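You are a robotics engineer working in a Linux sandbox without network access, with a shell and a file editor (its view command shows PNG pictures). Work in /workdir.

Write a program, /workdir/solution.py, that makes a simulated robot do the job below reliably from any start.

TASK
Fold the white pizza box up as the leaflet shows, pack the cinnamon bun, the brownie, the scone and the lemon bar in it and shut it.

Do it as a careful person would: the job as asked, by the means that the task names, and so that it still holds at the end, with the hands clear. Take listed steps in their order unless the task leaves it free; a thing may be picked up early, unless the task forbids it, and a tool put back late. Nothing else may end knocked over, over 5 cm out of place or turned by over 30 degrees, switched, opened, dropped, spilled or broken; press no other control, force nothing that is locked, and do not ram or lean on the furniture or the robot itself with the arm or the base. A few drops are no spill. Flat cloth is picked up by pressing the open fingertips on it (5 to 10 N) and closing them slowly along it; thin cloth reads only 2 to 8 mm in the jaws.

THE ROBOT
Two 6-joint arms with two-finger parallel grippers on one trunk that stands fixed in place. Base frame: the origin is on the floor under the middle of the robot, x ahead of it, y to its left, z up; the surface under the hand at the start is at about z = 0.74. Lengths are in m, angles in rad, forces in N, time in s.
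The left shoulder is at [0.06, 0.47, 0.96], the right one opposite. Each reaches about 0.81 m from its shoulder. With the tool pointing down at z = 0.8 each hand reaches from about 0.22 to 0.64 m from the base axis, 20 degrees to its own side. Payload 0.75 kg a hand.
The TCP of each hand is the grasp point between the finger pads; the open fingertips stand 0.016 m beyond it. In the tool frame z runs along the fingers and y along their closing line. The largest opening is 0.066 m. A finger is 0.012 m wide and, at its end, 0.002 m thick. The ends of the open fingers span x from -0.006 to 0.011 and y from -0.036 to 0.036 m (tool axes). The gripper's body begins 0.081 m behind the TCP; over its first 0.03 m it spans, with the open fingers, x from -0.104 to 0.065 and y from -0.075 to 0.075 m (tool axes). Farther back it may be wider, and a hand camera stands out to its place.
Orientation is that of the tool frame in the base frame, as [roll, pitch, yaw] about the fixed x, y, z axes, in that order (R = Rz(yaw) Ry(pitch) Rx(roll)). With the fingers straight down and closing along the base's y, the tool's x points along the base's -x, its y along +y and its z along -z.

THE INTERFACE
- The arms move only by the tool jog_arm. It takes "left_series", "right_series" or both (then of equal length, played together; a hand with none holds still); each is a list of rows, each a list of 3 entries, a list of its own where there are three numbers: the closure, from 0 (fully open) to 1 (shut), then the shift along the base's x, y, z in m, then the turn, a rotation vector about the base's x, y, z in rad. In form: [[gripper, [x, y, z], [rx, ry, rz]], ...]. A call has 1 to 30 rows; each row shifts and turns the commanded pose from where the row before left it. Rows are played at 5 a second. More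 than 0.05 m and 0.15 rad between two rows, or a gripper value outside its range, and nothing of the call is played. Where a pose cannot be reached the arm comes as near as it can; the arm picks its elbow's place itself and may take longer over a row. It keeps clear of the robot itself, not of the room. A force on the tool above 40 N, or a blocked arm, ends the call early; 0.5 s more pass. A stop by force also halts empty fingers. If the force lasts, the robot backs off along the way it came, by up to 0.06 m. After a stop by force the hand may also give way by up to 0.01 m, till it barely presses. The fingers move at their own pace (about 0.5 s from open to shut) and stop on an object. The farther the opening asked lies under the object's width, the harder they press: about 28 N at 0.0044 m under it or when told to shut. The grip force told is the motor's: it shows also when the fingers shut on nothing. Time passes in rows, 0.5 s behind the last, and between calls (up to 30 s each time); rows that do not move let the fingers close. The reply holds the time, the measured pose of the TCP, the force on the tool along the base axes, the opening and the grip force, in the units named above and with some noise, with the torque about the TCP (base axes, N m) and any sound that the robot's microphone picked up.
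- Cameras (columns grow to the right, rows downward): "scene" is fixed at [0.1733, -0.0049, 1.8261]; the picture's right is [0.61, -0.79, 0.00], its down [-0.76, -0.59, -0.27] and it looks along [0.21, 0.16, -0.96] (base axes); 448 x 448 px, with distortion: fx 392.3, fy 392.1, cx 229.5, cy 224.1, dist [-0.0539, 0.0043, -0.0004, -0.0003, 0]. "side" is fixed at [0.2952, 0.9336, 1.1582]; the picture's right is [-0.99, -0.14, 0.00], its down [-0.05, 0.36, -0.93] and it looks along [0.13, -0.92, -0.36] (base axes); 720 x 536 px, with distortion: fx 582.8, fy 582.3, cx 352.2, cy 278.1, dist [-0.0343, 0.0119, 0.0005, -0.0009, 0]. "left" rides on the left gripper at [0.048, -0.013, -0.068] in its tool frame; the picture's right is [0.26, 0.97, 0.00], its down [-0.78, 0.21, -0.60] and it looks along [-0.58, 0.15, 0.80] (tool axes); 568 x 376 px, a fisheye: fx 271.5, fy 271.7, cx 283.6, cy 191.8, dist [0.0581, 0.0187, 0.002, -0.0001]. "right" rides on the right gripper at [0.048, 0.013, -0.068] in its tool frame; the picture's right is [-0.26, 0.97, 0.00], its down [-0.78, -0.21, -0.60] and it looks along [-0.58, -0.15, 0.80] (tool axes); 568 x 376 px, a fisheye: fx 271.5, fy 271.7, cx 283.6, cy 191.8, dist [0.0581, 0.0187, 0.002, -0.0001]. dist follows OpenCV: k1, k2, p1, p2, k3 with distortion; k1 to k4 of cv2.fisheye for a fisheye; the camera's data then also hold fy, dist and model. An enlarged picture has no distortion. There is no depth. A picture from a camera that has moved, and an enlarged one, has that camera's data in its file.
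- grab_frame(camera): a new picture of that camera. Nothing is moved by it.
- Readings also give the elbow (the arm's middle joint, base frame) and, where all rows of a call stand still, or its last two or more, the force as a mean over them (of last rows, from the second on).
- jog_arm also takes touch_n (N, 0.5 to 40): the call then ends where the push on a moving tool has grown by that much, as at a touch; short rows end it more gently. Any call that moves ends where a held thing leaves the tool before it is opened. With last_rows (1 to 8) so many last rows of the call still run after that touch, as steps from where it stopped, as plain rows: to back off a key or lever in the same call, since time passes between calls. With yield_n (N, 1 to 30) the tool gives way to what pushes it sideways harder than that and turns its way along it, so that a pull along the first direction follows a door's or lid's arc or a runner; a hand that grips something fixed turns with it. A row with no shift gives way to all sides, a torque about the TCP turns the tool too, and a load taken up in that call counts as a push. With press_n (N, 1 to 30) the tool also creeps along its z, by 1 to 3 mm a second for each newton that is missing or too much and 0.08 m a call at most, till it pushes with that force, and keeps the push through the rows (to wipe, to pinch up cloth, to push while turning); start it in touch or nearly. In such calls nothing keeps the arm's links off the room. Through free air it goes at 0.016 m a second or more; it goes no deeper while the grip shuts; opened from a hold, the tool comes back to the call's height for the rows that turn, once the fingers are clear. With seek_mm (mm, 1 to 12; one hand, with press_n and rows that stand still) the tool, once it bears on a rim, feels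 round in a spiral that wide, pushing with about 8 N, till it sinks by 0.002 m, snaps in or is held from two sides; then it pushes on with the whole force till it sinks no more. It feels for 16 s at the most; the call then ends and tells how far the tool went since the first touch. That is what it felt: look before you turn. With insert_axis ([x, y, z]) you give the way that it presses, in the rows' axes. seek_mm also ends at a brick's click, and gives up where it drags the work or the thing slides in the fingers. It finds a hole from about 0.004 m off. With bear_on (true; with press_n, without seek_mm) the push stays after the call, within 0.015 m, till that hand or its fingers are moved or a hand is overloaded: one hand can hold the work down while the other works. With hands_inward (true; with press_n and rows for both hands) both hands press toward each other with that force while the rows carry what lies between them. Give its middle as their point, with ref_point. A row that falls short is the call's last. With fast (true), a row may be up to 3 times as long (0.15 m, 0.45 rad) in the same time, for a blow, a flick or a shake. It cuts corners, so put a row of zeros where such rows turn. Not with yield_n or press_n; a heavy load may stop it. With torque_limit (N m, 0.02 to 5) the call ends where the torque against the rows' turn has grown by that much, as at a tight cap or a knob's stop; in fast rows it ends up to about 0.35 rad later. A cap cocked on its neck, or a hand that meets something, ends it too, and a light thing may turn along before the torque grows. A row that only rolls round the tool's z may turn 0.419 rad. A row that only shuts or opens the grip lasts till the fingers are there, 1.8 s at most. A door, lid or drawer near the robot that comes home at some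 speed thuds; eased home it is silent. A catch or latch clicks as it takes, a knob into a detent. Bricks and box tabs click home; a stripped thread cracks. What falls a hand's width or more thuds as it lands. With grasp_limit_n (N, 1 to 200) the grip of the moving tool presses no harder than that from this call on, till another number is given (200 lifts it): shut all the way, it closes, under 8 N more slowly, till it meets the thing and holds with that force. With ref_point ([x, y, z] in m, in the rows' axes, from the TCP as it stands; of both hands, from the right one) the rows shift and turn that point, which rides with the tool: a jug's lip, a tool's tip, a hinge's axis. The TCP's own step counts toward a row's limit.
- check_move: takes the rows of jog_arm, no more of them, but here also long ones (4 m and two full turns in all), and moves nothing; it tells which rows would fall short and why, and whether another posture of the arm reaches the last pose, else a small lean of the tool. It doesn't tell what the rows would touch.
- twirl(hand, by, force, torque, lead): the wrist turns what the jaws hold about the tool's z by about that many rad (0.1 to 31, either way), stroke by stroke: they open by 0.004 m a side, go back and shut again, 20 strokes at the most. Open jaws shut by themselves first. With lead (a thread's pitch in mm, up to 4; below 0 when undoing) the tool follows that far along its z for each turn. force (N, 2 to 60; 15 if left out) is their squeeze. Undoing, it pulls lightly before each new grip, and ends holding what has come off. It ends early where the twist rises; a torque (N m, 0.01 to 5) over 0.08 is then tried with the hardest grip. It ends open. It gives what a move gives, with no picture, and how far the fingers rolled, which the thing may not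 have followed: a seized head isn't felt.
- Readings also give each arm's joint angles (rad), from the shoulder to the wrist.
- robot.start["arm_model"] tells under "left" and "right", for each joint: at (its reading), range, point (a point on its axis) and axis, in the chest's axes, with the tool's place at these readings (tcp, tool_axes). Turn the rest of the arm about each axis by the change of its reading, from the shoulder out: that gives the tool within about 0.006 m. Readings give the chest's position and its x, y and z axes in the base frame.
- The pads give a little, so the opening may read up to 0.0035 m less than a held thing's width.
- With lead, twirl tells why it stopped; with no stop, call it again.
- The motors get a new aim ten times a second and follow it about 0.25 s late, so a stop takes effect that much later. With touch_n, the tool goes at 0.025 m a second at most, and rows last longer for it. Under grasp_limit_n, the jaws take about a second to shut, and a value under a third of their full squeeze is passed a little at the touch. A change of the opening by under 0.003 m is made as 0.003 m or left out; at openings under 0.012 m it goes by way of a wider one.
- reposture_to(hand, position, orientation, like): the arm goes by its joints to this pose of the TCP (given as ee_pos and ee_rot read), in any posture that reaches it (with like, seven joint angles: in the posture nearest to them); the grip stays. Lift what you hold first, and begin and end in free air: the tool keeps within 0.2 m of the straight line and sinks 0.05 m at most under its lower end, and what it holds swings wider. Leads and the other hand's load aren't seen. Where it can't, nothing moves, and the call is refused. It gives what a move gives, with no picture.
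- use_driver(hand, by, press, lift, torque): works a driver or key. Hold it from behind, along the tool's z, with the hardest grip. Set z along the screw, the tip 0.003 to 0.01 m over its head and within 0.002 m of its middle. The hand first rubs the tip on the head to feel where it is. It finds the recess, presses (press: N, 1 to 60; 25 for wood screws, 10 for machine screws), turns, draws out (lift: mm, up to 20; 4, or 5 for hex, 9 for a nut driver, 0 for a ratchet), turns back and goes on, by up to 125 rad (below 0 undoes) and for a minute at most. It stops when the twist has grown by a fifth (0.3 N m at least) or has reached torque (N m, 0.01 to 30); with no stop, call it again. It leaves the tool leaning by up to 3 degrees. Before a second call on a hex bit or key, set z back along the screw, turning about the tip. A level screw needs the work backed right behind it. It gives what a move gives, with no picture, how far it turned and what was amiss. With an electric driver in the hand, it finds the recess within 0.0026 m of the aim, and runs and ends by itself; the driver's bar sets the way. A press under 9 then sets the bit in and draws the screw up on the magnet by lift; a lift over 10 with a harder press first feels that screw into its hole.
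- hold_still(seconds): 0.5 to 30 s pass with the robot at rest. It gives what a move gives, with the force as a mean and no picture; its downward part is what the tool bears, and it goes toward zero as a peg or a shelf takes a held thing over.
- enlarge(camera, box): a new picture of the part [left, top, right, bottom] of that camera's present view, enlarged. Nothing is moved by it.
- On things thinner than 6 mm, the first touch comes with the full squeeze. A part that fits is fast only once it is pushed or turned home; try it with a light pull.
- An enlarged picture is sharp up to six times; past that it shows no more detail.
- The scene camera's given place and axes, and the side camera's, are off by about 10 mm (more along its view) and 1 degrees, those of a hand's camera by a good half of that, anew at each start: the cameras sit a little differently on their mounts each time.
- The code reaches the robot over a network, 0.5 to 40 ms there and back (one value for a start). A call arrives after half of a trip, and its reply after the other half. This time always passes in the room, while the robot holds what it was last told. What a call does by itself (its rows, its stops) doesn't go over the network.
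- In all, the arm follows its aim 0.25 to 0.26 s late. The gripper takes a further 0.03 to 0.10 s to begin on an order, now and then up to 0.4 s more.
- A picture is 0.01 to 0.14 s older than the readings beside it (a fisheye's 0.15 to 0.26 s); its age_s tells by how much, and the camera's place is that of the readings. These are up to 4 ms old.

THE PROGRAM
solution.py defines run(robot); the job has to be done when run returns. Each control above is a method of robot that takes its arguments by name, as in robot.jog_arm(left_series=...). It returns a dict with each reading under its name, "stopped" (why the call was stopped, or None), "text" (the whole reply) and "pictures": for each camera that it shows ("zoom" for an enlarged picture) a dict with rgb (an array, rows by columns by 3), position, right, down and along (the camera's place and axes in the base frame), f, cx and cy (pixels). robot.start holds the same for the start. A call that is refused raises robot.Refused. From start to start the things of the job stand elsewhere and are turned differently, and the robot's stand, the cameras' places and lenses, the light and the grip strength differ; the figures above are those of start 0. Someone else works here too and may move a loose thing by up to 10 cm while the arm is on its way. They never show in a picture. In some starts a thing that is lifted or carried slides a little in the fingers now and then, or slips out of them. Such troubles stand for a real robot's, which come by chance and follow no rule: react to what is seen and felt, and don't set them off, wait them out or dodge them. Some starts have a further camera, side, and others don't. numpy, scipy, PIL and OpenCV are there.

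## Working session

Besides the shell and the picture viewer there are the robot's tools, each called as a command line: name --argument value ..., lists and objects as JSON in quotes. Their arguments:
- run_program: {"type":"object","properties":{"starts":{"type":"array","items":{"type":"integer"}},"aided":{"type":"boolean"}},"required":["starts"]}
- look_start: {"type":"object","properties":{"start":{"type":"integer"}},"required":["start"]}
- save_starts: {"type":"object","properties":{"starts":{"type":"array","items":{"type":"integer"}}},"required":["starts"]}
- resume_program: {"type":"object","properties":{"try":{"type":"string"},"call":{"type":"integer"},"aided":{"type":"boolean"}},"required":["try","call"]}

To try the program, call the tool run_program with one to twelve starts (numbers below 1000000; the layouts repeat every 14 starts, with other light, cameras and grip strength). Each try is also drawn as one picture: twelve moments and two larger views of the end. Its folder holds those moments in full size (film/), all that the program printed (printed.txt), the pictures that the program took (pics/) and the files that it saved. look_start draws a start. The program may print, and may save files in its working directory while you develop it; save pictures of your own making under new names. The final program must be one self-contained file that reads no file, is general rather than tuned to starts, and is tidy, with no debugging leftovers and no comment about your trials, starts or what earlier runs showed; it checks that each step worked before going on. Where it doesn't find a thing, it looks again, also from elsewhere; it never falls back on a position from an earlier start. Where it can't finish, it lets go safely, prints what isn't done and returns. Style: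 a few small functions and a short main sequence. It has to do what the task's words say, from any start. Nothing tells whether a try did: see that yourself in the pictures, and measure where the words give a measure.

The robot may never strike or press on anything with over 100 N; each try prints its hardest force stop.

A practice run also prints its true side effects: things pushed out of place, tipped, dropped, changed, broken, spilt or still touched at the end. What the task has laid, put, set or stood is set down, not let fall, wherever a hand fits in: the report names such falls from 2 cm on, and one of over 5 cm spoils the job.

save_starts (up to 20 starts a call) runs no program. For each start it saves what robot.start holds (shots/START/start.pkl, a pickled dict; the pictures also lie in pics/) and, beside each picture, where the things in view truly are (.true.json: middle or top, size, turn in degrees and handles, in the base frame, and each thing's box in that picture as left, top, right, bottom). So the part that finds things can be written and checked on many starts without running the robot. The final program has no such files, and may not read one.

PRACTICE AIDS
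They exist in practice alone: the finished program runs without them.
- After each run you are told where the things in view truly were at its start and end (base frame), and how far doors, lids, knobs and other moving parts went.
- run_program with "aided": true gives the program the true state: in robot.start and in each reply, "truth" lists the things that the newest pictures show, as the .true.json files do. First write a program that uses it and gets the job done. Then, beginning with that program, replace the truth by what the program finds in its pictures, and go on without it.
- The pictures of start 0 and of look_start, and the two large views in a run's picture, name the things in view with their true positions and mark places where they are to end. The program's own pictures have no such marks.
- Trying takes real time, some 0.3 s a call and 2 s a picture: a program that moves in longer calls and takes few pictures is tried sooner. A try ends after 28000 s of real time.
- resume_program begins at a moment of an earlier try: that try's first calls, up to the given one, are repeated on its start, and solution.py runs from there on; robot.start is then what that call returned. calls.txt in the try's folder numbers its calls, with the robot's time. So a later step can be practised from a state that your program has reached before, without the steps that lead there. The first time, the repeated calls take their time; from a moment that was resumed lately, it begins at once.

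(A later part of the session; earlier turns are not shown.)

```bash
cd /workdir; cat src/f_steps.py src/g_end.py
```

```text
# ---------------------------------------------------------------- moving the box

OPEN_PLACE = np.array([395, -155, 0.0]), [(-150, 140), (-85, 200), (85, 200), (160, 140), (190, -100), (130, -275), (65, -345), (-130, -345)]
FRONT_PLACE = np.array([400, -75, 0.0]), [(-130, 150), (-80, 225), (50, 225), (85, 195), (130, 150), (150, -275), (75, -380), (-130, -380)]
PACKING_PLACE = np.array([390, 20, 0.0]), [(-90, 125), (90, 125), (100, -300), (-100, -300)]


def is_at(bot, goal, tolerance):
    return np.linalg.norm((bot.box.pose - goal) * (1, 1, 2)) < tolerance


def boxes_towards(box, goal):
    return [box.altered(box.pose + share * (goal - box.pose)) for share in np.linspace(0, 1, 6)]


def on_floor(box, height=CARD, force=(0, 0, 0)):
    """The right fingertips on the middle of the tray's floor."""
    return aim(box, (0, -16, height), leaning(0, 15), 46, force=force)


def slide(bot, goal):
    """Press on the card and push it over the table. The press also shows how high the fingertips truly are."""
    def presses(box, *how):
        both = {'left': aim(box, (0, 160, how[0]), leaning(0, -25), 50, force=how[1]), 'right': on_floor(box, *how)}
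        return {hand: both[hand] for hand in hands}

    hands, free, down = HANDS, np.zeros(3), -10 * Z
    if not bot.left.reaches(*[presses(bot.box, height, free)['left'] for height in (-10, 100)]):
        hands = ('right',)
    bot.swing(**presses(bot.box, 90, free))
    bot.confirm()
    bot.go(**presses(bot.box, 15, free))
    for _ in range(5):
        bot.go(60, **presses(bot.box, CARD, down))
        errors = [bot.arms[hand].lag()[2] for hand in hands]
        for hand, error in zip(hands, errors):
            bot.arms[hand].errors[8] -= error
        if np.abs(errors).max() < 1:
            break
    pull = np.r_[(goal - bot.box.pose)[:2], 0]
    pull = 5 * pull / max(np.linalg.norm(pull), 10)
    way = [presses(box, CARD, down + pull @ box.axes()) for box in boxes_towards(bot.box, goal)]
    bot.box = bot.box.altered(goal)
    bot.go(60, **{hand: [step[hand] for step in way + [presses(bot.box, CARD, down)]] for hand in hands})
    bot.rise(*hands, height=90)
    bot.look(slack=30)


def slide_to(bot, place, tolerance=15):
    goal = free_place(bot, *place)
    for _ in range(4):
        if is_at(bot, goal, tolerance):
            return True
        slide(bot, goal)
    return False


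# ---------------------------------------------------------------- the tray

def about_hinge(angle, radius, inward=0, onward=0):
    """How far out and up a point on a raised panel lies, and a force towards its hinge and onward round it."""
    return ((radius * cos(angle) + CARD / 2 * sin(angle), radius * sin(angle)),
            (-inward * cos(angle) - onward * sin(angle), onward * cos(angle) - inward * sin(angle)))


def fold_side(bot, side):
    """The left hand holds the floor. A right fingertip lifts the side wall by its edge and lays it well over."""
    name, near = named('side', side), side == NEAR

    def hold(height, force=(0, 0, 0)):
        return bot.aim((22, 45, height) if near else (-17, 30, height), leaning(0, -40), 50 if near else 44, force=force)

    def tip(opening, at, force=(0, 0)):
        return bot.aim((side * (76.6 + at[0]), 0 if near else -20, at[1]), axes, opening, side, (side * force[0], 0, force[1]))

    slide_to(bot, OPEN_PLACE, 30)
    axes = leaning(-7 * side, 0)
    bot.swing(left=hold(80), right=tip(66, (60, 80)))
    bot.confirm()
    bot.go(70, left=[hold(15), hold(CARD, -19 * Z)], right=[tip(66, (57, 15)), tip(66, (57, 8))])
    if bot.angle(name) < 15:
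        bot.go(70, right=tip(66, (56, 0), (0, -5)))
        bot.go(30, left=hold(CARD, (5 * side, 0, -19)), right=tip(66, (51, 0), (-12, -6)))
        bot.go(20, right=[tip(66, (51, 0), (-12, 0))] + [tip(66, *about_hinge(angle, 50, 12, 5)) for angle in (6, 14, 22)])
        lift = 5 + 0.4 * np.clip(-bot.right.lag()[2], 0, 14)
        bot.go(20, right=[tip(66, *about_hinge(angle, 50, 12, lift)) for angle in (28, 35)])
        bot.wait(1.5)
        bot.go(60, left=hold(CARD, -19 * Z), right=[tip(66, at) for at in ((46, 28), (62, 26), (60, 2))])
        bot.look({name: (0, 30)}, **{name: 12})
    axes = leaning(5, 10) if near else leaning(-7, 12)
    under = [tip(50, (48, 2), (-7, 0)), tip(50, (42, 12), (-8, 1)), tip(45, (34, 22), (-8, 1)), tip(40, (23, 30), (-8, 1))]
    over = ((75, 35), (90, 30), (105, 30), (120, 30), (135, 25), (152 if near else 158, 20))
    bot.go(40, left=hold(CARD, (3 * side, 0, -19)), right=under + [tip(opening, *about_hinge(angle, 38, 0, 6)) for angle, opening in over])
    bot.wait(7)
    back = ((130, 38, 25), (110, 38, 25), (90, 40, 45), (75, 42, 50))
    bot.go(80, left=hold(CARD, -15 * Z),
           right=[tip(opening, *about_hinge(angle, radius)) for angle, radius, opening in back] + [tip(50, (12, 70))])
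    bot.rise(*HANDS)
    bot.step_aside(*HANDS)
    bot.look({name: (0, 110)}, 30, **{name: 85})
    return bot.angle(name) > 72


def fold_ear(bot, side, end):
    """One hand holds the floor. The other pushes the ear in and then pinches it towards its side wall."""
    name, wall = named('ear', side, end), named('side', side)
    hand, holder = HANDS if end == FRONT else HANDS[::-1]

    def hold(height, force=(0, 0, 0)):
        return on_floor(bot.box, height, force) if end == FRONT else bot.aim((0, 30, height), leaning(0, -40), 55, force=force)

    def tip(inward, along, height, opening, finger, force=(0, 0)):
        point = side * (76.6 - inward), end * (78.2 + along), height
        return bot.aim(point, axes, opening, finger * side, (-side * force[0], end * force[1], 0))

    def go(speed, *way):
        bot.go(speed, **{hand: list(way)})

    slide_to(bot, FRONT_PLACE if end == FRONT else OPEN_PLACE, 30)
    axes = leaning(-3 * side, -28 if end == FRONT else 8)
    bot.swing(**{holder: hold(80), hand: tip(-32, 45, 80, 50, 1)})
    bot.confirm()
    bot.go(**{holder: [hold(12), hold(CARD, -18 * Z)]})
    if bot.angle(name) < 45:
        go(80, tip(-32, 45, 20, 50, 1), tip(-22, 45, 9, 38, 1))
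        axes = leaning(0, -30) if end == FRONT else axes
        go(40, *[tip(46 * sin(a) - 2, 46 * cos(a) + 7 * sin(a), 9, 25, 1, (3 * cos(a), -3 * sin(a))) for a in range(0, 101, 20)])
        bot.wait(4)
        axes = leaning(0, -28 if end == FRONT else 5)
        go(100, tip(46, 25, 12, 25, 1), tip(40, 40, 68, 25, 1))
    axes = leaning(0, -28 if end == FRONT else 5)
    go(100, tip(38, 58, 68, 64, -1), tip(38, 50, 16, 64, -1))
    axes = leaning(0, -30) if end == FRONT else axes
    go(50, tip(40, 20, 16, 64, -1), tip(40, 0, 16, 64, -1, (0, -3)), tip(38, -18, 16, 58, -1, (0, -3)),
       tip(33, -30, 16, 45, -1, (0, -2)), tip(22, -36, 16, 23, -1))
    bot.wait(6)
    go(80, tip(38, -20, 16, 60, -1), tip(40, 10, 20, 62, -1), tip(40, 20, 68, 62, -1))
    bot.rise(*HANDS)
    bot.step_aside(*HANDS)
    bot.look({name: (0, 120), wall: (60, 110)}, **{name: 88})
    return bot.angle(name) > 80


def raise_front(bot):
    """Crease the front hinge by tilting the tray up, then get a fingertip under the front and stand it up."""
    def hold(height, force=(0, 0, 0)):
        return bot.aim((0, 112, height), leaning(0, -32), 50, force=force)

    def wall(tilt, opening, height=26, lift=0):
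        point = (-76.6 - height * cos(bot.angle('near side')), 81.6 - 106 * cos(tilt) + height * sin(tilt),
                 106 * sin(tilt) + height * cos(tilt))
        return bot.aim(point, leaning(6, 12 - tilt / 3), opening, force=lift * Z)

    def tip(at, force=(0, 0), opening=55):
        return bot.aim((-20, 81.6 + at[0], at[1]), leaning(0, -25, Y), opening, 1, (0, *force))

    slide_to(bot, FRONT_PLACE, 30)
    if bot.angle('front') < 8:
        bot.swing(left=hold(80), right=wall(0, 40, 80))
        bot.confirm()
        bot.go(150, left=[hold(10), hold(CARD, -14 * Z)], right=wall(0, 40))
        bot.go(grip=12, right=[wall(0, 0)] * 2)
        bot.go(60, right=[wall(tilt, 0, lift=2) for tilt in (8, 16, 24, 34)])
        bot.wait(4)
        bot.go(60, right=[wall(24, 0), wall(15, 0)])
        bot.rise('left')
        bot.go(60, right=[wall(8, 0), wall(1, 0), wall(1, 30), wall(0, 30, 75)])
        bot.look({'front': (0, 30)}, front=13)
    bot.swing(left=tip((124, 80)), right=on_floor(bot.box, 75))
    bot.go(150, left=[tip((124, 10)), tip((118, 3))], right=[on_floor(bot.box, 10), on_floor(bot.box, CARD, -18 * Z)])
    up = ((15, 92), (30, 92), (45, 90), (60, 86), (75, 78), (92, 68))
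    bot.go(50, left=[tip((94, 4), (-2, 0))] + [tip(*about_hinge(angle, radius, 0, 3)) for angle, radius in up])
    bot.wait(5)
    bot.go(80, left=[tip(*about_hinge(*at)) for at in ((70, 85), (50, 100), (42, 125))] + [tip((118, 130), opening=20)])
    bot.look({'front': (0, 80)}, front=49)
    return bot.angle('front') > 35


def roll_front(bot):
    """Roll the wall's top and the inner wall over the ears, squeeze them together and push the tabs home."""
    def tip(y, z, lean, opening, force=(0, 0)):
        return bot.aim((-20, y, z), leaning(8, -lean, Y), opening, -1, (0, *force))

    bot.go(150, right=[on_floor(bot.box, CARD, -18 * Z)])
    bot.go(left=[tip(175, 120, 27, 50), tip(165, 62, 27, 50)])
    bot.go(50, left=[tip(150, 62, 27, 50), tip(120, 80, 27, 50, (-1, 0)), tip(84, 92, 27, 50, (-2, 0)), tip(62, 88, 25, 55, (-2, -2)),
                     tip(46, 78, 24, 58, (-1, -4)), tip(36, 66, 22, 60, (0, -5))])
    bot.wait(5)
    for step in (tip(54, 77, 25, 50, (1, -3)), tip(54, 60, 25, 44, (0, -5)), tip(53, 45, 15, 37, (1, -7))):
        bot.go(30, left=step)
        bot.wait(1)
    bot.go(80, right=[on_floor(bot.box)] + [bot.aim((0, y, z), leaning(0, lean), 46) for y, z, lean in ((-18, 25, 27), (-30, 62, 30), (-90, 100, 20))])
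    bot.go(30, left=tip(58, 34, 8, 28, (1, -6)))
    bot.look(front=88, rim=80, inner=70)
    bot.go(30, left=tip(59, 14, 0, 27, (0, -3)))
    bot.go(30, grip=200, left=[tip(66, 12, 0, 10), tip(74, 12, 0, 0)])
    bot.wait(2)
    bot.go(30, grip=9, left=[tip(78, 12, 0, 0)] * 2)
    bot.wait(2)
    bot.go(15, left=tip(78, 4, 0, 0, (0, -15)))
    bot.wait(2)
    thickness = bot.left.opening
    bot.go(60, left=[tip(62, 16, 0, 32), tip(62, 75, 5, 32)])
    bot.step_aside(*HANDS)
    bot.look({name: (75, 100) for name in ('near side', 'far side')}, front=89, rim=80, inner=99, **{'near side': 89, 'far side': 89})
    return 6 < thickness < 11


# ---------------------------------------------------------------- the lid

def on_front(box, opening=0, height=18, force=(0, 0, 0)):
    """The left fingertips on both faces of the finished front wall."""
    return aim(box, (-10, 78.5, height), leaning(12, 0, Y), opening, force=force)


def hold_front(bot):
    if bot.left.aim.opening > 0:
        bot.swing(left=on_front(bot.box, 36, 80))
        bot.confirm()
        bot.go(150, left=on_front(bot.box, 36))
        bot.go(grip=200, left=[on_front(bot.box)] * 3)
        if not 6 < bot.left.opening < 12:
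            raise Failed('the front wall is not in the fingers')


def tipping(bot, *angles):
    """The left hand's way that tips the tray over its front edge through these angles."""
    way = [on_front(bot.box.altered(tip=angle), force=-6 * Z) for angle in angles]
    bot.box.tip = angles[-1]
    return way


def drag_to(bot, place, tolerance=15):
    """Move the box by its front wall."""
    hold_front(bot)
    goal = free_place(bot, *place)
    if not is_at(bot, goal, tolerance):
        bot.go(left=tipping(bot, 0) + [on_front(box, 0, 19) for box in boxes_towards(bot.box, goal)])
        bot.box = bot.box.altered(goal)
        bot.go(left=tipping(bot, 0))
        bot.look()


def astride(box, panel, point, along, opening, flip=1):
    """Fingertips on both faces of a panel at this point of the blank, pointing along the blank."""
    rotation, shift = box.frames()[panel]
    return Aim(box.world(rotation @ [*point, CARD / 2] + shift), box.axes() @ rotation @ tool_axes([*along, 0], flip * Z), opening)


def raise_back(bot):
    """Tip the tray to lift the lid off the table, get under the lid and swing it upright."""
    def tip(angle, radius=205, lean=45):
        return aim(bot.box.altered(tip=0), (0, -81.6 - radius * cos(angle), radius * sin(angle)), leaning(0, lean, Y))

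    drag_to(bot, FRONT_PLACE, 30)
    bot.go(left=tipping(bot, 8, 16))
    bot.swing(right=tip(28, 300, 25))
    bot.go(grip=200, right=[tip(20, 290, 25), tip(6, 275), tip(6, 225), tip(7)])
    bot.go(left=tipping(bot, 8, 0), right=[tip(14), tip(20)])
    bot.go(120, right=[tip(angle, lean=45 - angle / 6) for angle in (30, 40, 55, 70, 85, 96)])
    bot.wait(6)
    bot.go(120, right=[tip(angle, lean=45 - angle / 6) for angle in (80, 65, 50, 35, 25)] + [tip(25, 280, 25), tip(40, 320, 15)])
    bot.step_aside('right')
    bot.look({'back': (0, 70)}, back=37)
    return bot.angle('back') > 24


def slant_lid(bot):
    """Hold the tray tipped so that the lid slants up at the angle at which the right hand can take its edges."""
    if bot.box.tip == 0:
        drag_to(bot, FRONT_PLACE, 30)
        bot.go(left=tipping(bot, 5, np.clip(46 - bot.angle('back'), 5, 25)))
        bot.look({'back': (0, 70)})


def twist_wing(bot, side):
    """Take the wing by its faces and turn it in."""
    name = named('wing', side)

    def at(angle, opening, off=0):
        point = side * (90 + off * sin(30)), -243 - off * cos(30)
        return astride(bot.box.altered(**{name: angle}), name, point, (-side * sin(30), cos(30)), opening, -1)

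    slant_lid(bot)
    bot.swing(right=at(25, 62, 65).moved(20 * Z))
    bot.go(right=[at(25, 62, 65), at(20, 62)])
    bot.go(grip=200, right=[at(20, 0)] * 3)
    bot.go(right=[at(angle, 0) for angle in (40, 55, 70, 85, 100, 112)])
    bot.wait(4)
    bot.go(right=[at(angle, 0) for angle in (95, 80, 62)] + [at(62, 30), at(62, 30, 70)])
    bot.look({name: (0, 100), 'back': (0, 70)}, **{name: 58})
    return bot.angle(name) > 42


def twist_flap(bot):
    """Take the flap by its faces and turn it in, while the lid comes down flat on the table."""
    def at(opening, y=-296, **angles):
        return astride(bot.box.altered(**angles), 'flap', (0, y), (0, 1), opening)

    slant_lid(bot)
    bot.swing(right=at(60, -350, flap=15))
    bot.go(right=at(60, flap=15))
    bot.go(grip=200, right=[at(0, flap=15)] * 3)
    for tip, back, flap in ((0.6, 0.8, 40), (0.3, 0.6, 65), (0, 0.3, 85), (0, -0.03, 100)):
        bot.go(left=tipping(bot, tip * bot.box.tip), right=at(0, back=back * bot.angle('back'), flap=flap))
    bot.wait(5)
    bot.go(right=[at(0, back=0, flap=85), at(50, back=0, flap=85), at(50, back=0, flap=85).moved(70 * Z)])
    bot.step_aside('right')
    bot.look({'flap': (0, 100), 'back': (0, 20)}, back=1, flap=55)
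    return bot.angle('flap') > 40


def crease_wing(bot, side):
    """With the lid flat on the table, lay the wing over and press it, so that it stays upright."""
    name, radius = named('wing', side), 28

    def at(out, height, lean, opening, finger=0, inward=0, down=0):
        return bot.aim((side * (72.2 + out), -212, height), leaning(side * lean, 0, -X), opening, -side * finger, (-side * inward, 0, -down))

    def held(angle, *force):
        return at(radius * cos(angle), CARD / 2 + radius * sin(angle), angle - 90, 0, 0, *force)

    def pressed(angle, lean, opening, *force):
        out, height = about_hinge(angle, radius)[0]
        return at(out, height + CARD / 2 * (1 - cos(angle)), lean, opening, 1, *force)

    drag_to(bot, (FRONT_PLACE[0] + (5, 5, -2), FRONT_PLACE[1]), 12)
    bot.swing(right=at(12, 85, 0, 60))
    bot.go(right=at(12, 26, 0, 60))
    bot.go(grip=200, right=[at(4, 28, 0, 25)] + [held(90)] * 4)
    bot.go(right=[held(103, 0, 2), held(116, 0, 5), held(131, 0, 8), held(131, 3, 9)])
    bot.wait(1.5)
    bot.go(30, 0.4, right=[pressed(133, 36, 12, 3, 9), pressed(136, 24, 18, 3, 9), pressed(140, 10, 26, 3, 9)])
    bot.go(30, right=[pressed(148, 4, 30, 2, 8), pressed(156, 0, 30, 2, 8)])
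    bot.wait(6)
    bot.go(60, right=[pressed(135, 0, 32), pressed(105, 0, 35), at(15, 32, 0, 45, 1), at(18, 85, 0, 45, 1)])
    bot.step_aside('right')
    bot.look({name: (30, 115), 'back': (0, 20)}, **{name: 90})
    return bot.angle(name) > 83


def behind_lid(box, sweep, along=128, off=0, push=0):
    """The shut right fingers on the lid's outside. The back wall takes the sweep's first 90 degrees, the lid the rest."""
    slope = sweep + box.tip
    lean = np.interp(slope, (30, 90, 180), (55, 45, 12))
    depth = CARD / 2 + off + 25 * np.tan(np.radians(max(0, 113 - lean - slope)))
    point = box.altered(back=min(sweep, 90), lid=max(0, sweep - 90)).on('lid', [0, -132.4 - along, -depth])
    return Aim(box.world(point), box.axes() @ leaning(0, lean + box.tip, Y), force=-push * Z)


def stand_lid(bot):
    """Swing the lid up again, and bring the box to where it is packed."""
    def at(*how):
        return behind_lid(bot.box, *how)

    hold_front(bot)
    bot.swing(right=at(0, 250, -110))
    bot.go(left=tipping(bot, 6, 12), right=at(0, 235, -20))
    bot.go(right=[at(0, 215, 8), at(0, 128, 8)])
    for tip, sweep in ((8, 10), (4, 20), (0, 30)):
        bot.go(left=tipping(bot, tip), right=at(sweep))
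    bot.go(120, right=[at(sweep) for sweep in (45, 60, 75, 90, 100, 112)])
    bot.wait(3)
    bot.go(120, right=[at(sweep) for sweep in (90, 75, 60, 45)] + [at(45, 128, 35), at(45, 200, 35)])
    bot.step_aside('right')
    bot.look({'back': (0, 70)}, back=38, lid=5)
    drag_to(bot, PACKING_PLACE)
    bot.go(left=[on_front(bot.box, 30), on_front(bot.box, 30, 80)])
    bot.step_aside('left')
    return bot.angle('back') > 20


# ---------------------------------------------------------------- packing and shutting

def in_tray(bot, foot):
    return np.abs(bot.box.local(foot)[:2]).max() < 70


def locate(bot, pastry):
    """The pastry's foot and yaw as the scene camera shows them, wherever it lies."""
    bot.look({'back': (0, 70)})
    for centre, half in ((bot.box.pose[:2], 130), (bot.board, 190), ((bot.box.pose[:2] + bot.board) / 2, 330)):
        view = bot.scene_view(np.r_[centre, TABLE], 2 * half + 80)
        score, foot, yaw = find_pastry(view, pastry, centre, half, BOARD)
        if score > 0.55:
            return find_pastry(view, pastry, foot, 20, CARD if in_tray(bot, foot) else BOARD, 1)[1:]
    raise Failed(f'the {pastry.name} is not to be seen')


def grip_axes(bot, pastry, foot, yaw):
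    """The hand's axes over the pastry and, for the same hold on it, in the box's frame over its spot."""
    closings = bot.box.pose[2] + (wrap(yaw + 90 - bot.box.pose[2], pastry.period) if pastry.period else 0)
    for lean in (15, 22, 28, 34):
        axes = yawed(closings) @ leaning(0, -lean)
        if bot.left.reaches(*[Aim(foot + height * Z, axes) for height in (5, 80)]):
            return axes, leaning(0, -lean)
    raise Failed(f'the {pastry.name} is out of reach')


def pack(bot, pastry):
    """Carry the pastry to its spot with a light grip, and set it down there."""
    foot, yaw = locate(bot, pastry)
    axes, axes_in_box = grip_axes(bot, pastry, foot, yaw)
    bot.swing(left=Aim(foot + 80 * Z, axes, FULL_OPENING))
    score, foot, yaw = find_pastry(bot.hand_view('left')[0], pastry, foot, 25, foot[2] - TABLE, 1)
    if score < 0.5:
        raise Failed(f'the {pastry.name} is not under the hand')
    axes, axes_in_box = grip_axes(bot, pastry, foot, yaw)

    def pick(height, opening=0):
        return Aim(foot + height * Z, axes, opening)

    def put(height, opening=0):
        return bot.aim((*pastry.spot, CARD + height), axes_in_box, opening)

    bot.go(left=[pick(height, FULL_OPENING) for height in (45, 30, 10)])
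    bot.go(grip=4, left=[pick(10)] * 8)
    bot.go(150, left=[pick(72), put(82), put(30)])
    bot.go(40, left=put(9))
    bot.go(left=[put(9, pastry.width + 7)] * 3 + [put(82, pastry.width + 7)])
    bot.step_aside('left')
    foot, _ = locate(bot, pastry)
    return np.abs(bot.box.local(foot)[:2] - pastry.spot).max() < 15


def shut(bot):
    """Swing the lid down, tuck its flap in behind the front wall and press it home."""
    def lid(sweep, push=0, along=75, off=0):
        return behind_lid(bot.box, sweep, along, off, push)

    def rim(y, z, lean, force=(0, 0)):
        return bot.aim((0, y, z), leaning(0, -lean, -X), 50, force=(0, *force))

    def edge(flap, push=0, off=0):
        _, y, z = bot.box.altered(flap=flap).on('flap', [0, -325.8, 0])
        return rim(y + 5 + off, z - 13, 18, (-push, 0))

    start = bot.angle('back') + 0.7 * bot.angle('lid')
    bot.swing(left=rim(75, 90, 45), right=lid(start, 0, 200, 35))
    bot.confirm()
    bot.go(grip=200, left=[rim(75, 57, 45), rim(75, 53, 45, (0, -6))], right=lid(start, 0, 128, 25))
    bot.go(120, right=[lid(sweep, 0, 128) for sweep in np.linspace(start, 85, 4)] + [lid(95, 0, 100), lid(103, 1, 80), lid(110, 1), lid(120, 2)])
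    bot.go(40, right=[lid(sweep, 2.5) for sweep in (128, 136, 144, 150)])
    bot.go(left=[rim(78, 60, 45), rim(115, 65, 40), rim(112, 88, 18)])
    bot.go(40, right=lid(157, 2.5))
    bot.look({'lid': (45, 80)}, back=90, lid=63)
    level, flap = bot.angle('lid'), bot.angle('flap')
    bot.go(60, left=[edge(flap, 0, 8), edge(flap)])
    bot.go(30, left=[edge(70, 1), edge(85, 3), edge(100, 4.5)], right=[lid(157, push) for push in (3, 3.5, 4)])
    bot.wait(2)
    bot.go(25, left=rim(73, 54, 20, (-4.5, 0)), right=lid(157 + 69 - level, 4))
    bot.wait(1)
    bot.go(15, left=rim(74, 54, 24, (-4.5, 0)), right=[lid(157 + 75 - level, 8), lid(157 + 81 - level, 10)])
    bot.wait(1)
    bot.go(60, left=[rim(95, 62, 26), rim(92, 100, 35)], right=lid(157 + 81 - level, 5))
    bot.go(60, left=[rim(60, 95, 40), rim(60, 70, 40, (0, -2)), rim(60, 53, 40, (0, -7))],
           right=[lid(157 + 81 - level, 5)] * 2 + [lid(157 + 88 - level, 2)])
    bot.wait(5)
    bot.rise('right', height=200)
    bot.wait(3)
    bot.go(left=[rim(60, 62, 40), rim(110, 120, 32)])
    bot.step_aside(*HANDS)
    bot.look({'lid': (0, 100), 'back': (30, 95)}, back=87, lid=93, flap=85)
    return bot.angle('lid') + bot.angle('back') > 168


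# ---------------------------------------------------------------- the job

def let_go(bot):
    """Set the tray down, open the fingers a little, draw the hands back and clear the view."""
    if bot.box.tip:
        bot.go(left=tipping(bot, 0))
    for hand in HANDS[::-1]:
        arm = bot.arms[hand]
        loose = replace(arm.aim.moved(0), opening=max(arm.aim.opening, min(arm.opening + 14, FULL_OPENING)))
        back = loose.moved(-60 * loose.axes[:, 2])
        way = [loose, back, back.moved(max(0, TABLE + 130 - back.point[2]) * Z)]
        bot.go(**{hand: [arm.aim] + [goal for goal in way if arm.reaches(goal)]})
        bot.step_aside(hand)
        bot.reposture(hand, arm.aside())


def place_blank(bot):
    """Slide the blank to where both hands reach it best, and feel the table's height there."""
    if not survey(bot):
        return False
    slide(bot, free_place(bot, *OPEN_PLACE))
    return slide_to(bot, OPEN_PLACE, 20)


JOB = [('find the blank', find_blank), ('slide the blank into reach', place_blank), ('calibrate the arms', calibrate),
       ('place the blank', place_blank),
       *[(f'fold the {named("side", side)} wall', fold_side, side) for side in (NEAR, FAR)],
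       *[(f'fold the {named("ear", side, end)}', fold_ear, side, end) for end in (BACK, FRONT) for side in (FAR, NEAR)],
       ('raise the front wall', raise_front), ('roll the front wall over', roll_front), ('raise the back wall', raise_back),
       *[(f'turn the {named("wing", side)} in', twist_wing, side) for side in (FAR, NEAR)], ('turn the flap in', twist_flap),
       *[(f'crease the {named("wing", side)}', crease_wing, side) for side in (FAR, NEAR)], ('stand the lid up', stand_lid),
       *[(f'pack the {pastry.name}', pack, pastry) for pastry in PASTRIES], ('shut the lid', shut)]


def succeeds(bot, what, step, *arguments):
    for _ in range(3):
        try:
            if step(bot, *arguments):
                return True
            print(f'Could not {what} yet.')
        except (Failed, bot.robot.Refused) as trouble:
            print(f'Could not {what}: {trouble}.')
            let_go(bot)
    return False


def run(robot):
    bot = Bot(robot)
    for done, job in enumerate(JOB):
        if not succeeds(bot, *job):
            let_go(bot)
            print('Not done:', '; '.join(what for what, *_ in JOB[done:]))
            return
    print('The box is folded, packed and shut.')
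```

```bash
cd /workdir; ls dev tmp; cat solution.py; cat dev/dry.py; cat dev/clear.py; cat tmp/p.sh; cat dev/mont.py; cat dev/model.py | head -120
```

```text
dev:
__pycache__
an1.py
an2.py
an3.py
an4.py
an5.py
an6.py
blank.py
cam.py
clear.py
dry.py
geom0.py
geom1.py
kin.py
lib0.py
lib1.py
lib2.py
model.py
mont.py
plot.py
steps.py
tops.py
trueposes.npy

tmp:
cal.pkl
d.pkl
d1.py
d2.py
d3.py
d4.py
m.png
m2.png
obs.pkl
p.sh
s1.py
s2.py
s3.py
s4.py
t1.py
t2.py
t3.py
t4.py
t5.py
t6.py
t7.py
v1.py
v2.py
v3.py
v4.py
import sys; sys.path.append('/workdir/dev')
from lib2 import *
def run(robot):
    for h,s in (('left',1),('right',-1)):
        R=toolR([0.1,0,-1],np.array([0,1.,0])); p=np.array([0.22,0.45*s,1.08]); q=ik(h,p,R)
        r=robot.reposture_to(hand=h,position=p.tolist(),orientation=Rot.from_matrix(R).as_euler('xyz').tolist(),like=np.insert(q*SG[h],2,0).tolist())
    print(r['clock'],q)
    g=robot.grab_frame(camera='scene'); p=g['pictures']['scene']; T={t['name']:t for t in g['truth']}; out=dict(scene=p,truth=g['truth'],q={h:joints(r,h) for h in H})
    B=T['white pizza box']; a=np.radians(B['yaw']-180)
    for n,X,size in (('blank',np.array(B['centre'])+rz(a)@[0,-0.07,0],0.62),('food',np.mean([T[k]['centre'] for k in ('brownie','cinnamon bun','scone','lemon bar') if k in T],0),0.4)):
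        u,v=project(p,X); d=size*p['f']/np.linalg.norm(X-p['position'])/2; u,v=np.clip([u,v],d,448-d)
        out[n]=robot.enlarge(camera='scene',box=[int(x) for x in (u-d,v-d,u+d,v+d)])['pictures']['zoom']
    pickle.dump(out,open('parked.pkl','wb'))
import sys; sys.path.append('/workdir/dev')
from lib2 import *
import clear as C
class Dry:
    dry=True
    def __init__(s):
        s.start=pickle.load(open('/workdir/shots/1/start.pkl','rb')); s.st=dict(s.start,text='',stopped=None); s.ims=[]; s.worst={}; s.rows=0; s.q={}
    def hands(s,b): return {h:C.parts(h,*a.true(a.des),a.aim.op,a.des+a.off) for h,a in b.a.items()}
    def see(s,b):
        s.rows+=1; A=s.hands(b); w=s.worst
        for h,a in b.a.items():
            w[h[0]]=min(w.get(h[0],(9,'')),C.static(A[h])); s.st[h+'_joint angles']=np.insert(a.des*SG[h],2,0); s.q.setdefault(h,[]).append(a.des)
        if s.rows%2==0 and np.linalg.norm(b.L.true(b.L.des)[0]-b.R.true(b.R.des)[0])<0.4: w['hh']=min(w.get('hh',(9,'')),C.handhand(A['left'],A['right']))
    def snap(s,b,name):
        A=s.hands(b); s.worst['hh']=min(s.worst.get('hh',(9,'')),C.handhand(A['left'],A['right']))
        Q={h:np.array(q) for h,q in s.q.items()}
        print('%-8s'%name,'xmax %d'%(1000*max(P[:,0].max() for a in A.values() for P in a.values())),'%3.0fs'%(s.rows*0.2),' '.join('%d:%s'%(v[0]*1000,v[1]) for k,v in s.worst.items() if v[0]<0.03),'|',*['%s el%.2f p%.2f r%.1f..%.1f'%(h[0],q[:,2].min(),q[:,4].min(),q[:,5].min(),q[:,5].max()) for h,q in Q.items()],'|',*[h[0]+':'+','.join('%d:%s'%x for x in C.topanels(A[h],b.box,b.box.ang)) for h in H])
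        s.worst={}; s.q={}; s.ims.append((name,C.draw(A,b.box,b.box.ang,name)))
    def jog_arm(s,**k): return s.st
    def hold_still(s,seconds): s.rows+=int(seconds*5); return s.st
    def reposture_to(s,hand,like,**k): s.st[hand+'_joint angles']=like; return s.st
    def save(s,names):
        ims=[im for n,im in s.ims if n in names]
        if ims: cv2.imwrite('/workdir/tmp/m.png',np.vstack(ims))
"""clearance checks and drawings (development only)"""
import numpy as np, cv2
from scipy.spatial import cKDTree
from model import *
def _box(x0,x1,y0,y1,z0,z1,st=0.006):
    g=[np.linspace(a,b,max(2,int((b-a)/st)+2)) for a,b in ((x0,x1),(y0,y1),(z0,z1))]
    P=np.stack(np.meshgrid(*g,indexing='ij'),-1).reshape(-1,3)
    e=np.zeros(len(P),bool)
    for k in range(3): e|=(P[:,k]==g[k][0])|(P[:,k]==g[k][-1])
    return P[e]
BODY={'rail':_box(-.02,.03,-.075,.075,-.111,-.078),'house':_box(-.028,.028,-.03,.03,-.2,-.111),'d405':np.r_[_box(-.118,-.065,-.022,.022,-.155,-.098),_box(-.07,-.02,-.015,.015,-.14,-.11)]}
def _finger():
    P=[]
    zs=[-.078,-.055,-.035,.016]
    for z in np.linspace(-.078,.016,24):
        x0,x1,y0,y1=[np.interp(z,zs,v) for v in ([-.036,-.030,-.022,-.0025],[.03,.033,.026,.0095],[.007,.007,.005,0],[.028,.028,.023,.0015])]
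        P+=[[x,y,z] for x in np.linspace(x0,x1,6) for y in (y0,y1)]+[[x,(y0+y1)/2,z] for x in (x0,x1)]
    return np.array(P)
FING=_finger()
def parts(h,p,R,op,q=None):
    s=0.013*(1 if h=='right' else -1)
    D=dict(BODY,fish=_box(.03,.065,s-.014,s+.014,-.095,-.06))
    D['f+']=FING+[0,op/2,0]; D['f-']=(FING+[0,op/2,0])*[1,-1,1]
    D={k:v@R.T+p for k,v in D.items()}
    if q is not None:
        _,_,P,_=chain(h,q); e,w=P[2],P[3]; a=unit(w-e); u=unit(np.cross(a,[0.1,0.2,1])); v=np.cross(a,u)
        D['fore']=np.array([e+t*(w-e)+0.033*(np.cos(k)*u+np.sin(k)*v) for t in np.linspace(0,1.08,30) for k in np.arange(12)*0.524])
    return D
def handhand(A,B):
    best=(9,'')
    for a,P in A.items():
        t=cKDTree(P)
        for b,Q in B.items(): best=min(best,(t.query(Q)[0].min(),a+'/'+b))
    return best
def static(A):
    best=(9,'')
    for a,P in A.items():
        if a[0]=='f' and a[1] in '+-': d=9
        else: d=P[:,2].min()-TABLE
        best=min(best,(d,a+'/table'))
        dx,dz=P[:,0]-0.2,P[:,2]-0.833
        best=min(best,(np.where((dx<0)&(dz<0),np.maximum(dx,dz),np.hypot(np.maximum(dx,0),np.maximum(dz,0))).min(),a+'/platform'))
    return best
def tobox(P,box): return (P-box.world([0,0,0]))@box.axes()*1000
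def topanels(A,fr,ang,thr=8):
    out=[]
    for n,(R,t) in frames(ang).items():
        poly=np.array(PANELS[n][3],'f4')
        for a,P in A.items():
            L=(tobox(P,fr)-t)@R; dz=np.abs(L[:,2]-1.5)-1.5
            k=(dz<thr)&(L[:,:2]>poly.min(0)-thr).all(1)&(L[:,:2]<poly.max(0)+thr).all(1)
            if not k.any(): continue
            dp=np.array([-cv2.pointPolygonTest(poly,(float(x),float(y)),True) for x,y in L[k,:2]])
            d=np.hypot(np.maximum(dp,0),np.maximum(dz[k],0)).min()
            if d<thr: out.append((round(d),a+'/'+n))
    return sorted(out)
def draw(hands,fr,ang,title='',k=0.8,size=(400,300)):
    ims=[]
    for ax,org in (((1,0),(0.58,0.5)),((1,2),(0.58,0.92)),((0,2),(0.5,0.92))):
        im=np.full((size[1],size[0],3),255,'u1')
        sg=np.array([1,1 if ax[1]==0 else -1])
        f=lambda P:(P[:,ax]*sg*k+np.array(org)*size).astype('i4')
        for h,A in hands.items():
            for P in A.values(): cv2.polylines(im,[cv2.convexHull(f(tobox(P,fr)))],True,(200,60,0) if h=='left' else (0,0,200))
        for P in polys(ang).values(): cv2.polylines(im,[f(P)],True,(0,130,0))
        cv2.rectangle(im,(0,0),size,(0,0,0)); ims.append(im)
    cv2.putText(ims[0],title,(3,14),0,0.45,(0,0,0))
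    return np.hstack(ims)
#!/bin/bash
# latest run's printout, short
d=$(ls -d /workdir/runs/* | tail -n ${2:-1} | head -n 1); echo $d
grep -v "^   T.* [AB]ear" $d/printed.txt | sed -e 's/  */ /g' | cut -c1-150 | grep -E "${1:-.}"
import sys,glob,cv2,numpy as np
fs=sorted(glob.glob(sys.argv[1]+'/z*.png')); cols=int(sys.argv[2]); w=int(sys.argv[3])
if len(sys.argv)>4: fs=[fs[i] for i in eval(sys.argv[4]) if i<len(fs)]
ims=[]
for f in fs:
    im=cv2.imread(f); k=min(w/im.shape[1],w*0.75/im.shape[0]); im=cv2.resize(im,None,fx=k,fy=k,interpolation=cv2.INTER_AREA)
    c=np.zeros((int(w*0.75)+1,w+1,3),'u1'); c[:im.shape[0],:im.shape[1]]=im
    cv2.putText(c,f.split('/')[-1][1:-4],(3,14),0,0.5,(0,0,255),1); ims.append(c)
ims+=[ims[0]*0]*(-len(ims)%cols)
cv2.imwrite('/workdir/tmp/m.png',np.vstack([np.hstack(ims[i:i+cols]) for i in range(0,len(ims),cols)]))
import numpy as np
from kin import *
TABLE=0.74
def _panels():
    def both(half): return half+[(-x,y) for x,y in half[::-1]]
    P={'floor':(None,(0,0),(0,0),both([(76.6,81.6),(76.6,-81.6)])),
       'front':('floor',(0,81.6),(0,1),both([(78.1,132.6),(78.1,81.6)])),
       'rim':('front',(0,132.6),(0,1),both([(73.9,139.4),(73.9,132.6)])),
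       'inner':('rim',(0,139.4),(0,1),both([(24,187.2),(27,190.3),(57,190.3),(60,187.2),(70.8,187.2),(73.9,139.4)])),
       'back':('floor',(0,-81.6),(0,-1),both([(76.6,-81.6),(76.6,-132.4)])),
       'lid':('back',(0,-132.4),(0,-1),both([(72.4,-132.4),(72.4,-285)])),
       'flap':('lid',(0,-285),(0,-1),both([(66.8,-285),(55,-325.8)]))}
    for s,n in ((-1,'N'),(1,'F')):
        def m(pts,t=1): return [(s*x,t*y) for x,y in pts][::s*t]
        P['side'+n]=('floor',(s*76.6,0),(s,0),m([(76.6,78.3),(127.7,78.3),(127.7,-78.3),(76.6,-78.3)]))
        for t,e in ((1,'f'),(-1,'b')):
            P['ear'+n+e]=('side'+n,(0,t*78.2),(0,t),m([(79.7,136.7),(115.5,136.7),(125.8,116.8),(125.8,78.2),(79.7,78.2)],t))
        P['wing'+n]=('lid',(s*72.2,0),(s,0),m([(72.2,-138.2),(80,-140),(88.5,-145.5),(96,-153.7),(105.5,-167.5),(114.8,-185.7),(114.8,-260.2),(72.2,-277)]))
    return P
PANELS=_panels()
def frames(ang):
    """each panel's (R,t): flat blank coordinates (mm) -> box frame"""
    T={}
    for n,(par,o,d,_) in PANELS.items():
        if par is None: T[n]=(np.eye(3),np.zeros(3)); continue
        o=np.array([*o,1.5]); R=rv(np.radians(ang.get(n,0))*np.array([d[1],-d[0],0.])); A,a=T[par]
        T[n]=(A@R,A@(o-R@o)+a)
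    return T
def polys(ang,z=1.5):
    return {n:np.c_[PANELS[n][3],np.full(len(PANELS[n][3]),z)]@R.T+t for n,(R,t) in frames(ang).items()}
NAMES={'right side':'sideN','left side':'sideF','right front ear':'earNf','right back ear':'earNb','left front ear':'earFf','left back ear':'earFb','front wall':'front','wall top':'rim','inner wall':'inner','back wall':'back','lid':'lid','right lid wing':'wingN','left lid wing':'wingF','lid flap':'flap'}
```

```bash
cd /workdir; cat dev/lib2.py; ls runs/055_start1 | head -30; head -c 1500 runs/055_start1/calls.txt
```

```text
import numpy as np, cv2, pickle, time, re
from scipy.optimize import least_squares
from kin import *
from cam import *
from model import *
np.set_printoptions(linewidth=200,suppress=True,precision=1)
H=('left','right')
FRIC=np.array([3,14,11,4,3,7])*1e-3; KJ=np.array([80,220,200,65,100,30.]); SAG=np.array([0,2.7,2.5,15,11,0])*1e-3
CAL1={'left':([-19.2,10.6,-9.9,66.1,-52.0,-25.4],[-11.5,-3.7,-1.2,1.9,-5.9,-0.8]),'right':([-19.3,5.2,1.8,49.3,22.8,-8.5],[3.6,-0.8,-4.3,2.7,-12.2,-0.8])}
class Unreachable(Exception): pass
def grav(h,q):
    p,R,P,A=chain(h,q); e,w=P[2],P[3]; t=np.zeros(6)
    for c,u,m in zip([(SH[h]+e)/2,(e+w)/2,w+R[:,2]*0.1-R[:,0]*0.02],[2,4,6],[0.8,0.9,0.85]): t[:u]+=np.cross(A[:u],c-P[:u])[:,2]*m*9.81
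    return t
def tipof(op,side=0): return np.array([0.004,side*op/2,0.016])
class Aim:
    """a fingertip (side: -1, 1; 0: between them) at P, base frame"""
    def __init__(s,P,R,op,side=0,F=(0,0,0)): s.P,s.R,s.op,s.side,s.F=np.array(P,float),R,op,side,np.array(F,float)
    def tcp(s): return s.P-s.R@tipof(s.op,s.side)
    def toward(s,o,u):
        return Aim(s.P+u*(o.P-s.P),rv(u*lg(o.R@s.R.T))@s.R,s.op+u*(o.op-s.op),s.side+u*(o.side-s.side),s.F+u*(o.F-s.F))
    def up(s,d): return Aim(s.P+[0,0,d/1000],s.R,s.op,s.side)
    def push(s,F): return Aim(s.P,s.R,s.op,s.side,F)
def orient(lean,close):
    return toolR([np.tan(np.radians(lean[0])),np.tan(np.radians(lean[1])),-1],np.array([*close,0.]))
class Box:
    tip=0.
    def __init__(s,pose): s.pose=np.array(pose,float); s.ang={n:0. for n in PANELS}
    def axes(s): return rz(s.pose[2])@rx(-np.radians(s.tip))
    def world(s,X): return ((np.array(X,float)-[0,83,0])@s.axes().T+rz(s.pose[2])@[0,83,0])/1000+[s.pose[0],s.pose[1],TABLE]
    def aim(s,X,R,op=0,side=0,F=(0,0,0)):
        B=s.axes(); drop=5.5*abs(R[2,0])+1.5*abs(R[2,1])
        return Aim(s.world(np.array(X)+[0,0,drop]),B@R,op/1000,side,rz(s.pose[2])@np.array(F,float))
class Arm:
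    def __init__(s,h,r):
        s.h=h; s.off=np.array(CAL1[h][0])/1e3; s.base=np.array(CAL1[h][1])/1e3
        s.base[2]+={'left':0.001,'right':0.003}[h]
        s.q=joints(r,h); s.dir=np.zeros(6); s.reset(pose(r,h),r[h+'_opening'])
    def reset(s,cmd,op):
        s.cmd=cmd; s.des=s.q.copy(); s.sent=s.q.copy(); p,R=s.true(); s.aim=Aim(p+R@tipof(op),R,op)
    def true(s,q=None):
        p,R=fk(s.h,(s.q if q is None else q)+s.off); B=rv(s.base[3:])
        return SH[s.h]+B@(p-SH[s.h])+s.base[:3],B@R
    def solve(s,a):
        B=rv(s.base[3:]); q=ik(s.h,SH[s.h]+B.T@(a.tcp()-s.base[:3]-SH[s.h]),B.T@a.R)
        if q is None or (q-s.off<LO).any() or (q-s.off>HI).any() or q[2]-s.off[2]<0.42: raise Unreachable('%s hand, %s %s'%(s.h,a.P*1000,q if q is None else q.round(2).tolist()))
        return q-s.off
    def command(s,q,a):
        want=q+jac(s.h,q).T@np.r_[a.F,np.cross(a.R@tipof(a.op,a.side),a.F)]/KJ
        s.dir=np.clip(s.dir+(want-s.sent)/0.001,-1,1); s.sent=want; s.des=q; s.aim=a
        return fk(s.h,want+FRIC*s.dir+SAG*grav(s.h,q))
    def guess(s,r):
        return fk(s.h,s.q+SAG*grav(s.h,s.q)-jac(s.h,s.q).T@np.r_[r[s.h+'_contact_force'],r[s.h+'_torque']]/KJ)
    def error(s):
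        p,R=s.true(); return p+R@tipof(s.aim.op,s.aim.side)-s.aim.P
class Bot:
    def __init__(s,robot,resume=None,calls=0):
        s.r=robot; s.last=robot.start; s.n=0; s.calls=0; s.dry=type(robot).__name__=='Dry'
        if resume: s.a,s.fixed,s.box,s.calls=pickle.load(open(resume,'rb'))
        else:
            s.a={h:Arm(h,s.last) for h in H}; s.fixed={c:robot.start['pictures'].get(c) for c in ('scene','side')}; s.box=Box([0.3897,0.0061,0])
        s.L,s.R=s.a['left'],s.a['right']
    def mark(s,name):
        if not s.dry: pickle.dump((s.a,s.fixed,s.box,s.calls),open(name+'.state','wb')); print('MARK',name,'call',s.calls)
    def note(s,r):
        s.last=r; s.calls+=1
        for h,a in s.a.items(): a.q=joints(r,h)
        for l in r['text'].split('\n'):
            if l and not l.startswith(('clock','left_','right_','chest','left joints','right joints','stops so far')): print('  >>',r['clock'],l[:150])
        return r
    def sync(s,h,q):
        p,R=fk(h,q)
        s.note(s.r.reposture_to(hand=h,position=p.tolist(),orientation=Rot.from_matrix(R).as_euler('xyz').tolist(),like=np.insert(q*SG[h],2,0).tolist()))
        s.a[h].reset((p,R),s.a[h].aim.op)
    def play(s,steps,**kw):
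        poses={h:[] for h in steps[0]}
        for st in steps:
            for h,(q,a) in st.items(): poses[h].append((*s.a[h].command(q,a),a.op))
            if s.dry: s.r.see(s)
        while True:
            rows={h:[] for h in poses}; at={h:s.a[h].cmd for h in poses}; index=[]
            for k in range(len(next(iter(poses.values())))):
                mv={h:(P[k][0]-at[h][0],lg(P[k][1]@at[h][1].T)) for h,P in poses.items()}
                n=1+int(max(max(np.linalg.norm(d)/0.049,np.linalg.norm(t)/0.147) for d,t in mv.values()))
                if len(index)+n>30: break
                index+=[k]*n; at={h:P[k][:2] for h,P in poses.items()}
                for h,(d,t) in mv.items(): rows[h]+=[[float(np.clip(1-poses[h][k][2]/0.066,0,1)),(d/n).tolist(),(t/n).tolist()]]*n
            for h in poses: s.a[h].cmd=at[h]
            r=s.note(s.r.jog_arm(**{h+'_series':x for h,x in rows.items()},**kw))
            poses_left=index[-1]+1
            if r['stopped']:
                if 'left the tool' not in r['stopped']:
                    for h,a in s.a.items(): a.reset(a.guess(r),a.aim.op)
                    return r['stopped']
                poses_left=index[int(re.search(r'stopped in row (\d+)',r['text'])[1])-1]
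                for h,a in s.a.items():
                    poses.setdefault(h,[(*a.cmd,a.aim.op)]*len(next(iter(poses.values())))); a.cmd=a.guess(r)
            poses={h:P[poses_left:] for h,P in poses.items()}
            if not next(iter(poses.values())): return None
    def go(s,v=100,w=0.7,kw={},**ways):
        steps=[]; at={h:s.a[h].aim for h in ways}
        for k in range(max(map(len,ways.values()))):
            to={h:x[min(k,len(x)-1)] for h,x in ways.items()}
            n=int(np.ceil(max(max(np.linalg.norm(b.tcp()-at[h].tcp())*5000/v,np.linalg.norm(lg(b.R@at[h].R.T))*5/w,abs(b.op-at[h].op)/0.022,np.linalg.norm(b.F-at[h].F)/5,0.5) for h,b in to.items())))
            for u in np.arange(1,n+1)/n:
                mid={h:at[h].toward(b,u) for h,b in to.items()}
                steps.append({h:(s.a[h].solve(a),a) for h,a in mid.items()})
            at=to
        return s.play(steps,**kw)
    def swing(s,**to):
        Q={h:(s.a[h].des,s.a[h].solve(a)) for h,a in to.items()}
        n=2+int(max(max(np.abs(b-a).max()/0.12,np.linalg.norm(fk(h,a)[0]-fk(h,b)[0])/0.04) for h,(a,b) in Q.items()))
        return s.play([{h:(a+u*(b-a),to[h]) for h,(a,b) in Q.items()} for u in np.arange(1,n+1)/n])
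    def wait(s,t): s.note(s.r.hold_still(seconds=t))
    def show(s,t='',hs=H):
        if s.dry: return
        r=s.last; B=rz(s.box.pose[2])
        print(t,r['clock'],*['| %s err %s F %s op %.1f'%(h[0],B.T@s.a[h].error()*1000,(-B.T@r[h+'_contact_force']).round().astype(int),r[h+'_opening']*1000) for h in hs])
    def pic(s,cam,name='',box=None):
        r=s.r.enlarge(camera=cam,box=[int(b) for b in box]) if box is not None else s.r.grab_frame(camera=cam)
        p=r['pictures']['zoom' if box is not None else cam]; s.calls+=1
        s.n+=1; name='%03d_%s%s'%(s.n,name,cam[:2])
        cv2.imwrite('z'+name+'.png',p['rgb'][:,:,::-1])
        s.absorb(r.get('truth') or [])
        pickle.dump(dict(p=p,cam=cam,q={h:a.q for h,a in s.a.items()},op={h:s.last[h+'_opening'] for h in H},truth=r.get('truth'),pose=s.box.pose,ang=s.box.ang),open(name+'.pkl','wb'))
        return p
    def absorb(s,T):
        obs={}; s.seen={}; box=s.box; yaw=None; s.things={**getattr(s,'things',{}),**{t['name']:t for t in T}}
        for t in T:
            n=NAMES.get(t['name'][16:])
            if n: box.ang[n]=t['now']; obs[n]=t['centre']; s.seen[n]=t['now']
            elif t['name']=='white pizza box': obs['floor']=t['centre']; s.tilt=t['tilt']; yaw=t['yaw']
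        if not obs: return
        free=[n for n in ('back','lid') if n not in obs and set(obs)&{'lid','flap','wingN','wingF'}]
        y0=box.pose[2]+(0 if yaw is None else (np.radians(yaw-180)-box.pose[2]+np.pi)%(2*np.pi)-np.pi)
        x0=np.r_[box.pose[:2],y0,box.tip,[box.ang[n] for n in free]]; locked=box.ang['inner']>85
        def res(x):
            box.pose=x[:3]; box.tip=x[3]*locked; box.ang.update(zip(free,x[4:])); F=frames(box.ang); e=[]
            for n in obs:
                if n=='floor' or PANELS[n][0] in obs or PANELS[n][0] in ('floor','back','lid'):
                    P=np.array(PANELS[n][3]); e+=list((box.world(F[n][0]@np.r_[(P.min(0)+P.max(0))/2,1.5]+F[n][1])-obs[n])[:2+locked])
            return np.r_[e,(x-x0)*np.r_[[0.001 if yaw else 1]*2,0.08,1e-6 if yaw else 1e-2,[1e-5]*len(free)]]
        res(least_squares(res,x0,bounds=(x0-np.r_[1,1,1,60,[95]*len(free)],x0+np.r_[1,1,1,60,[95]*len(free)]),loss='soft_l1',f_scale=0.0005,x_scale=np.r_[.01,.01,.1,10,[10]*len(free)]).x)
        for n in free: s.seen['~'+n]=box.ang[n]
    def zoom(s,cam,X,size,name=''):
        if s.dry: return
        p=s.fixed[cam]; hh,ww=p['rgb'].shape[:2]; X=s.box.world(X)
        u,v=project(p,X); a=min(size*p['f']/np.linalg.norm(X-p['position'])/2,ww/2); b=a*hh/ww
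        u=np.clip(u,a,ww-a); v=np.clip(v,b,hh-b)
        return s.pic(cam,name,[u-a,v-b,u+a,v+b])
    def look(s,name,X=(0,0,20),size=0.34,cam='scene',**expect):
        s.box.ang.update(expect)
        if s.dry: return s.r.snap(s,name)
        s.zoom(cam,X,size,name)
        print('   T%d %s'%(s.n,name),s.box.pose*[1000,1000,180/np.pi],' '.join('%s=%d'%kv for kv in sorted(s.seen.items()) if abs(kv[1])>1 and not (s.box.ang['inner']>95 and s.box.ang['front']>87 and kv[0][:4] in ('side','fron','inne','rim','earN','earF') and 86<kv[1]+9*(kv[0]=='rim')-9*(kv[0]=='inner')<92)),'tip %d'%s.box.tip if abs(s.box.tip)>1 else '')
    def park(s):
        for h in H: s.sync(h,np.array([0.5*(1 if h=='right' else -1),-0.1,1.7,0,1.3,0]))
001_foodsc.pkl
002_putsc.pkl
003_packedsc.pkl
004_foodsc.pkl
005_putsc.pkl
006_packedsc.pkl
007_foodsc.pkl
008_putsc.pkl
009_packedsc.pkl
010_foodsc.pkl
011_putsc.pkl
012_packedsc.pkl
013_rimsc.pkl
014_l56sc.pkl
015_l64sc.pkl
016_l64si.pkl
017_insc.pkl
018_insi.pkl
019_l69sc.pkl
020_l81sc.pkl
021_l81si.pkl
022_offsc.pkl
023_homesc.pkl
024_onesc.pkl
025_shutsc.pkl
026_shutsc.pkl
027_shutsi.pkl
calls.txt
film
film.png
1 1.3 s reposture_to
2 2.8 s reposture_to
3 7.3 s jog_arm
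4 8.8 s jog_arm
5 13.2 s jog_arm
6 14.3 s jog_arm
7 14.3 s enlarge
8 16.1 s jog_arm
9 18.4 s jog_arm
10 19.5 s jog_arm
11 21.7 s jog_arm
12 23.1 s jog_arm
13 23.1 s enlarge
14 25.2 s jog_arm
15 25.2 s enlarge
16 29.6 s jog_arm
17 35.1 s hold_still
18 35.1 s enlarge
19 37.0 s jog_arm
20 38.5 s jog_arm
21 38.5 s enlarge
22 40.4 s jog_arm
23 43.2 s jog_arm
24 44.4 s jog_arm
25 46.5 s jog_arm
26 47.8 s jog_arm
27 47.8 s enlarge
28 50.0 s jog_arm
29 50.0 s enlarge
30 54.3 s jog_arm
31 59.8 s hold_still
32 59.8 s enlarge
33 61.7 s jog_arm
34 63.2 s jog_arm
35 63.2 s enlarge
36 64.4 s jog_arm
37 65.7 s jog_arm
38 67.0 s jog_arm
39 68.8 s jog_arm
40 71.8 s jog_arm
41 74.2 s hold_still
42 74.2 s enlarge
43 77.0 s jog_arm
44 77.0 s enlarge
45 79.7 s jog_arm
46 84.2 s hold_still
47 84.2 s enlarge
48 86.4 s jog_arm
49 86.4 s enlarge
50 88.6 s jog_arm
51 90.4 s jog_arm
52 93.3 s jog_arm
53 95.8 s hold_still
54 95.8 s enlarge
55 98.6 s jog_arm
56 98.6 s enlarge
57 101.1 s jog_arm
58 105.6 s hold_still
59 105.6 s enlarge
60 107.8 s jog_arm
61 107.8 s enlarge
62 109.7 s jog_arm
63 111.0 s jog_arm
64 112.7 s jog_arm
65 113.6 s jog_arm
66 116.3 s jog_arm
67 116.3 s enlarge
68 117.5 s jog_arm
69 119.2 s jog_arm
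70 121.0 s jog_arm
71 123.0 s jog_arm
72 126.0 s jog_arm
73 128.4 s hold_still
74 128.4 s enlarge
75 131.2 s jog_arm
76 131.2 s enlarge
77 134.3 s jog_arm
78 138.8 s hold_still
79 138.8 s enlarge
80 141.1 s jog_arm
81 141.1 s enla
```

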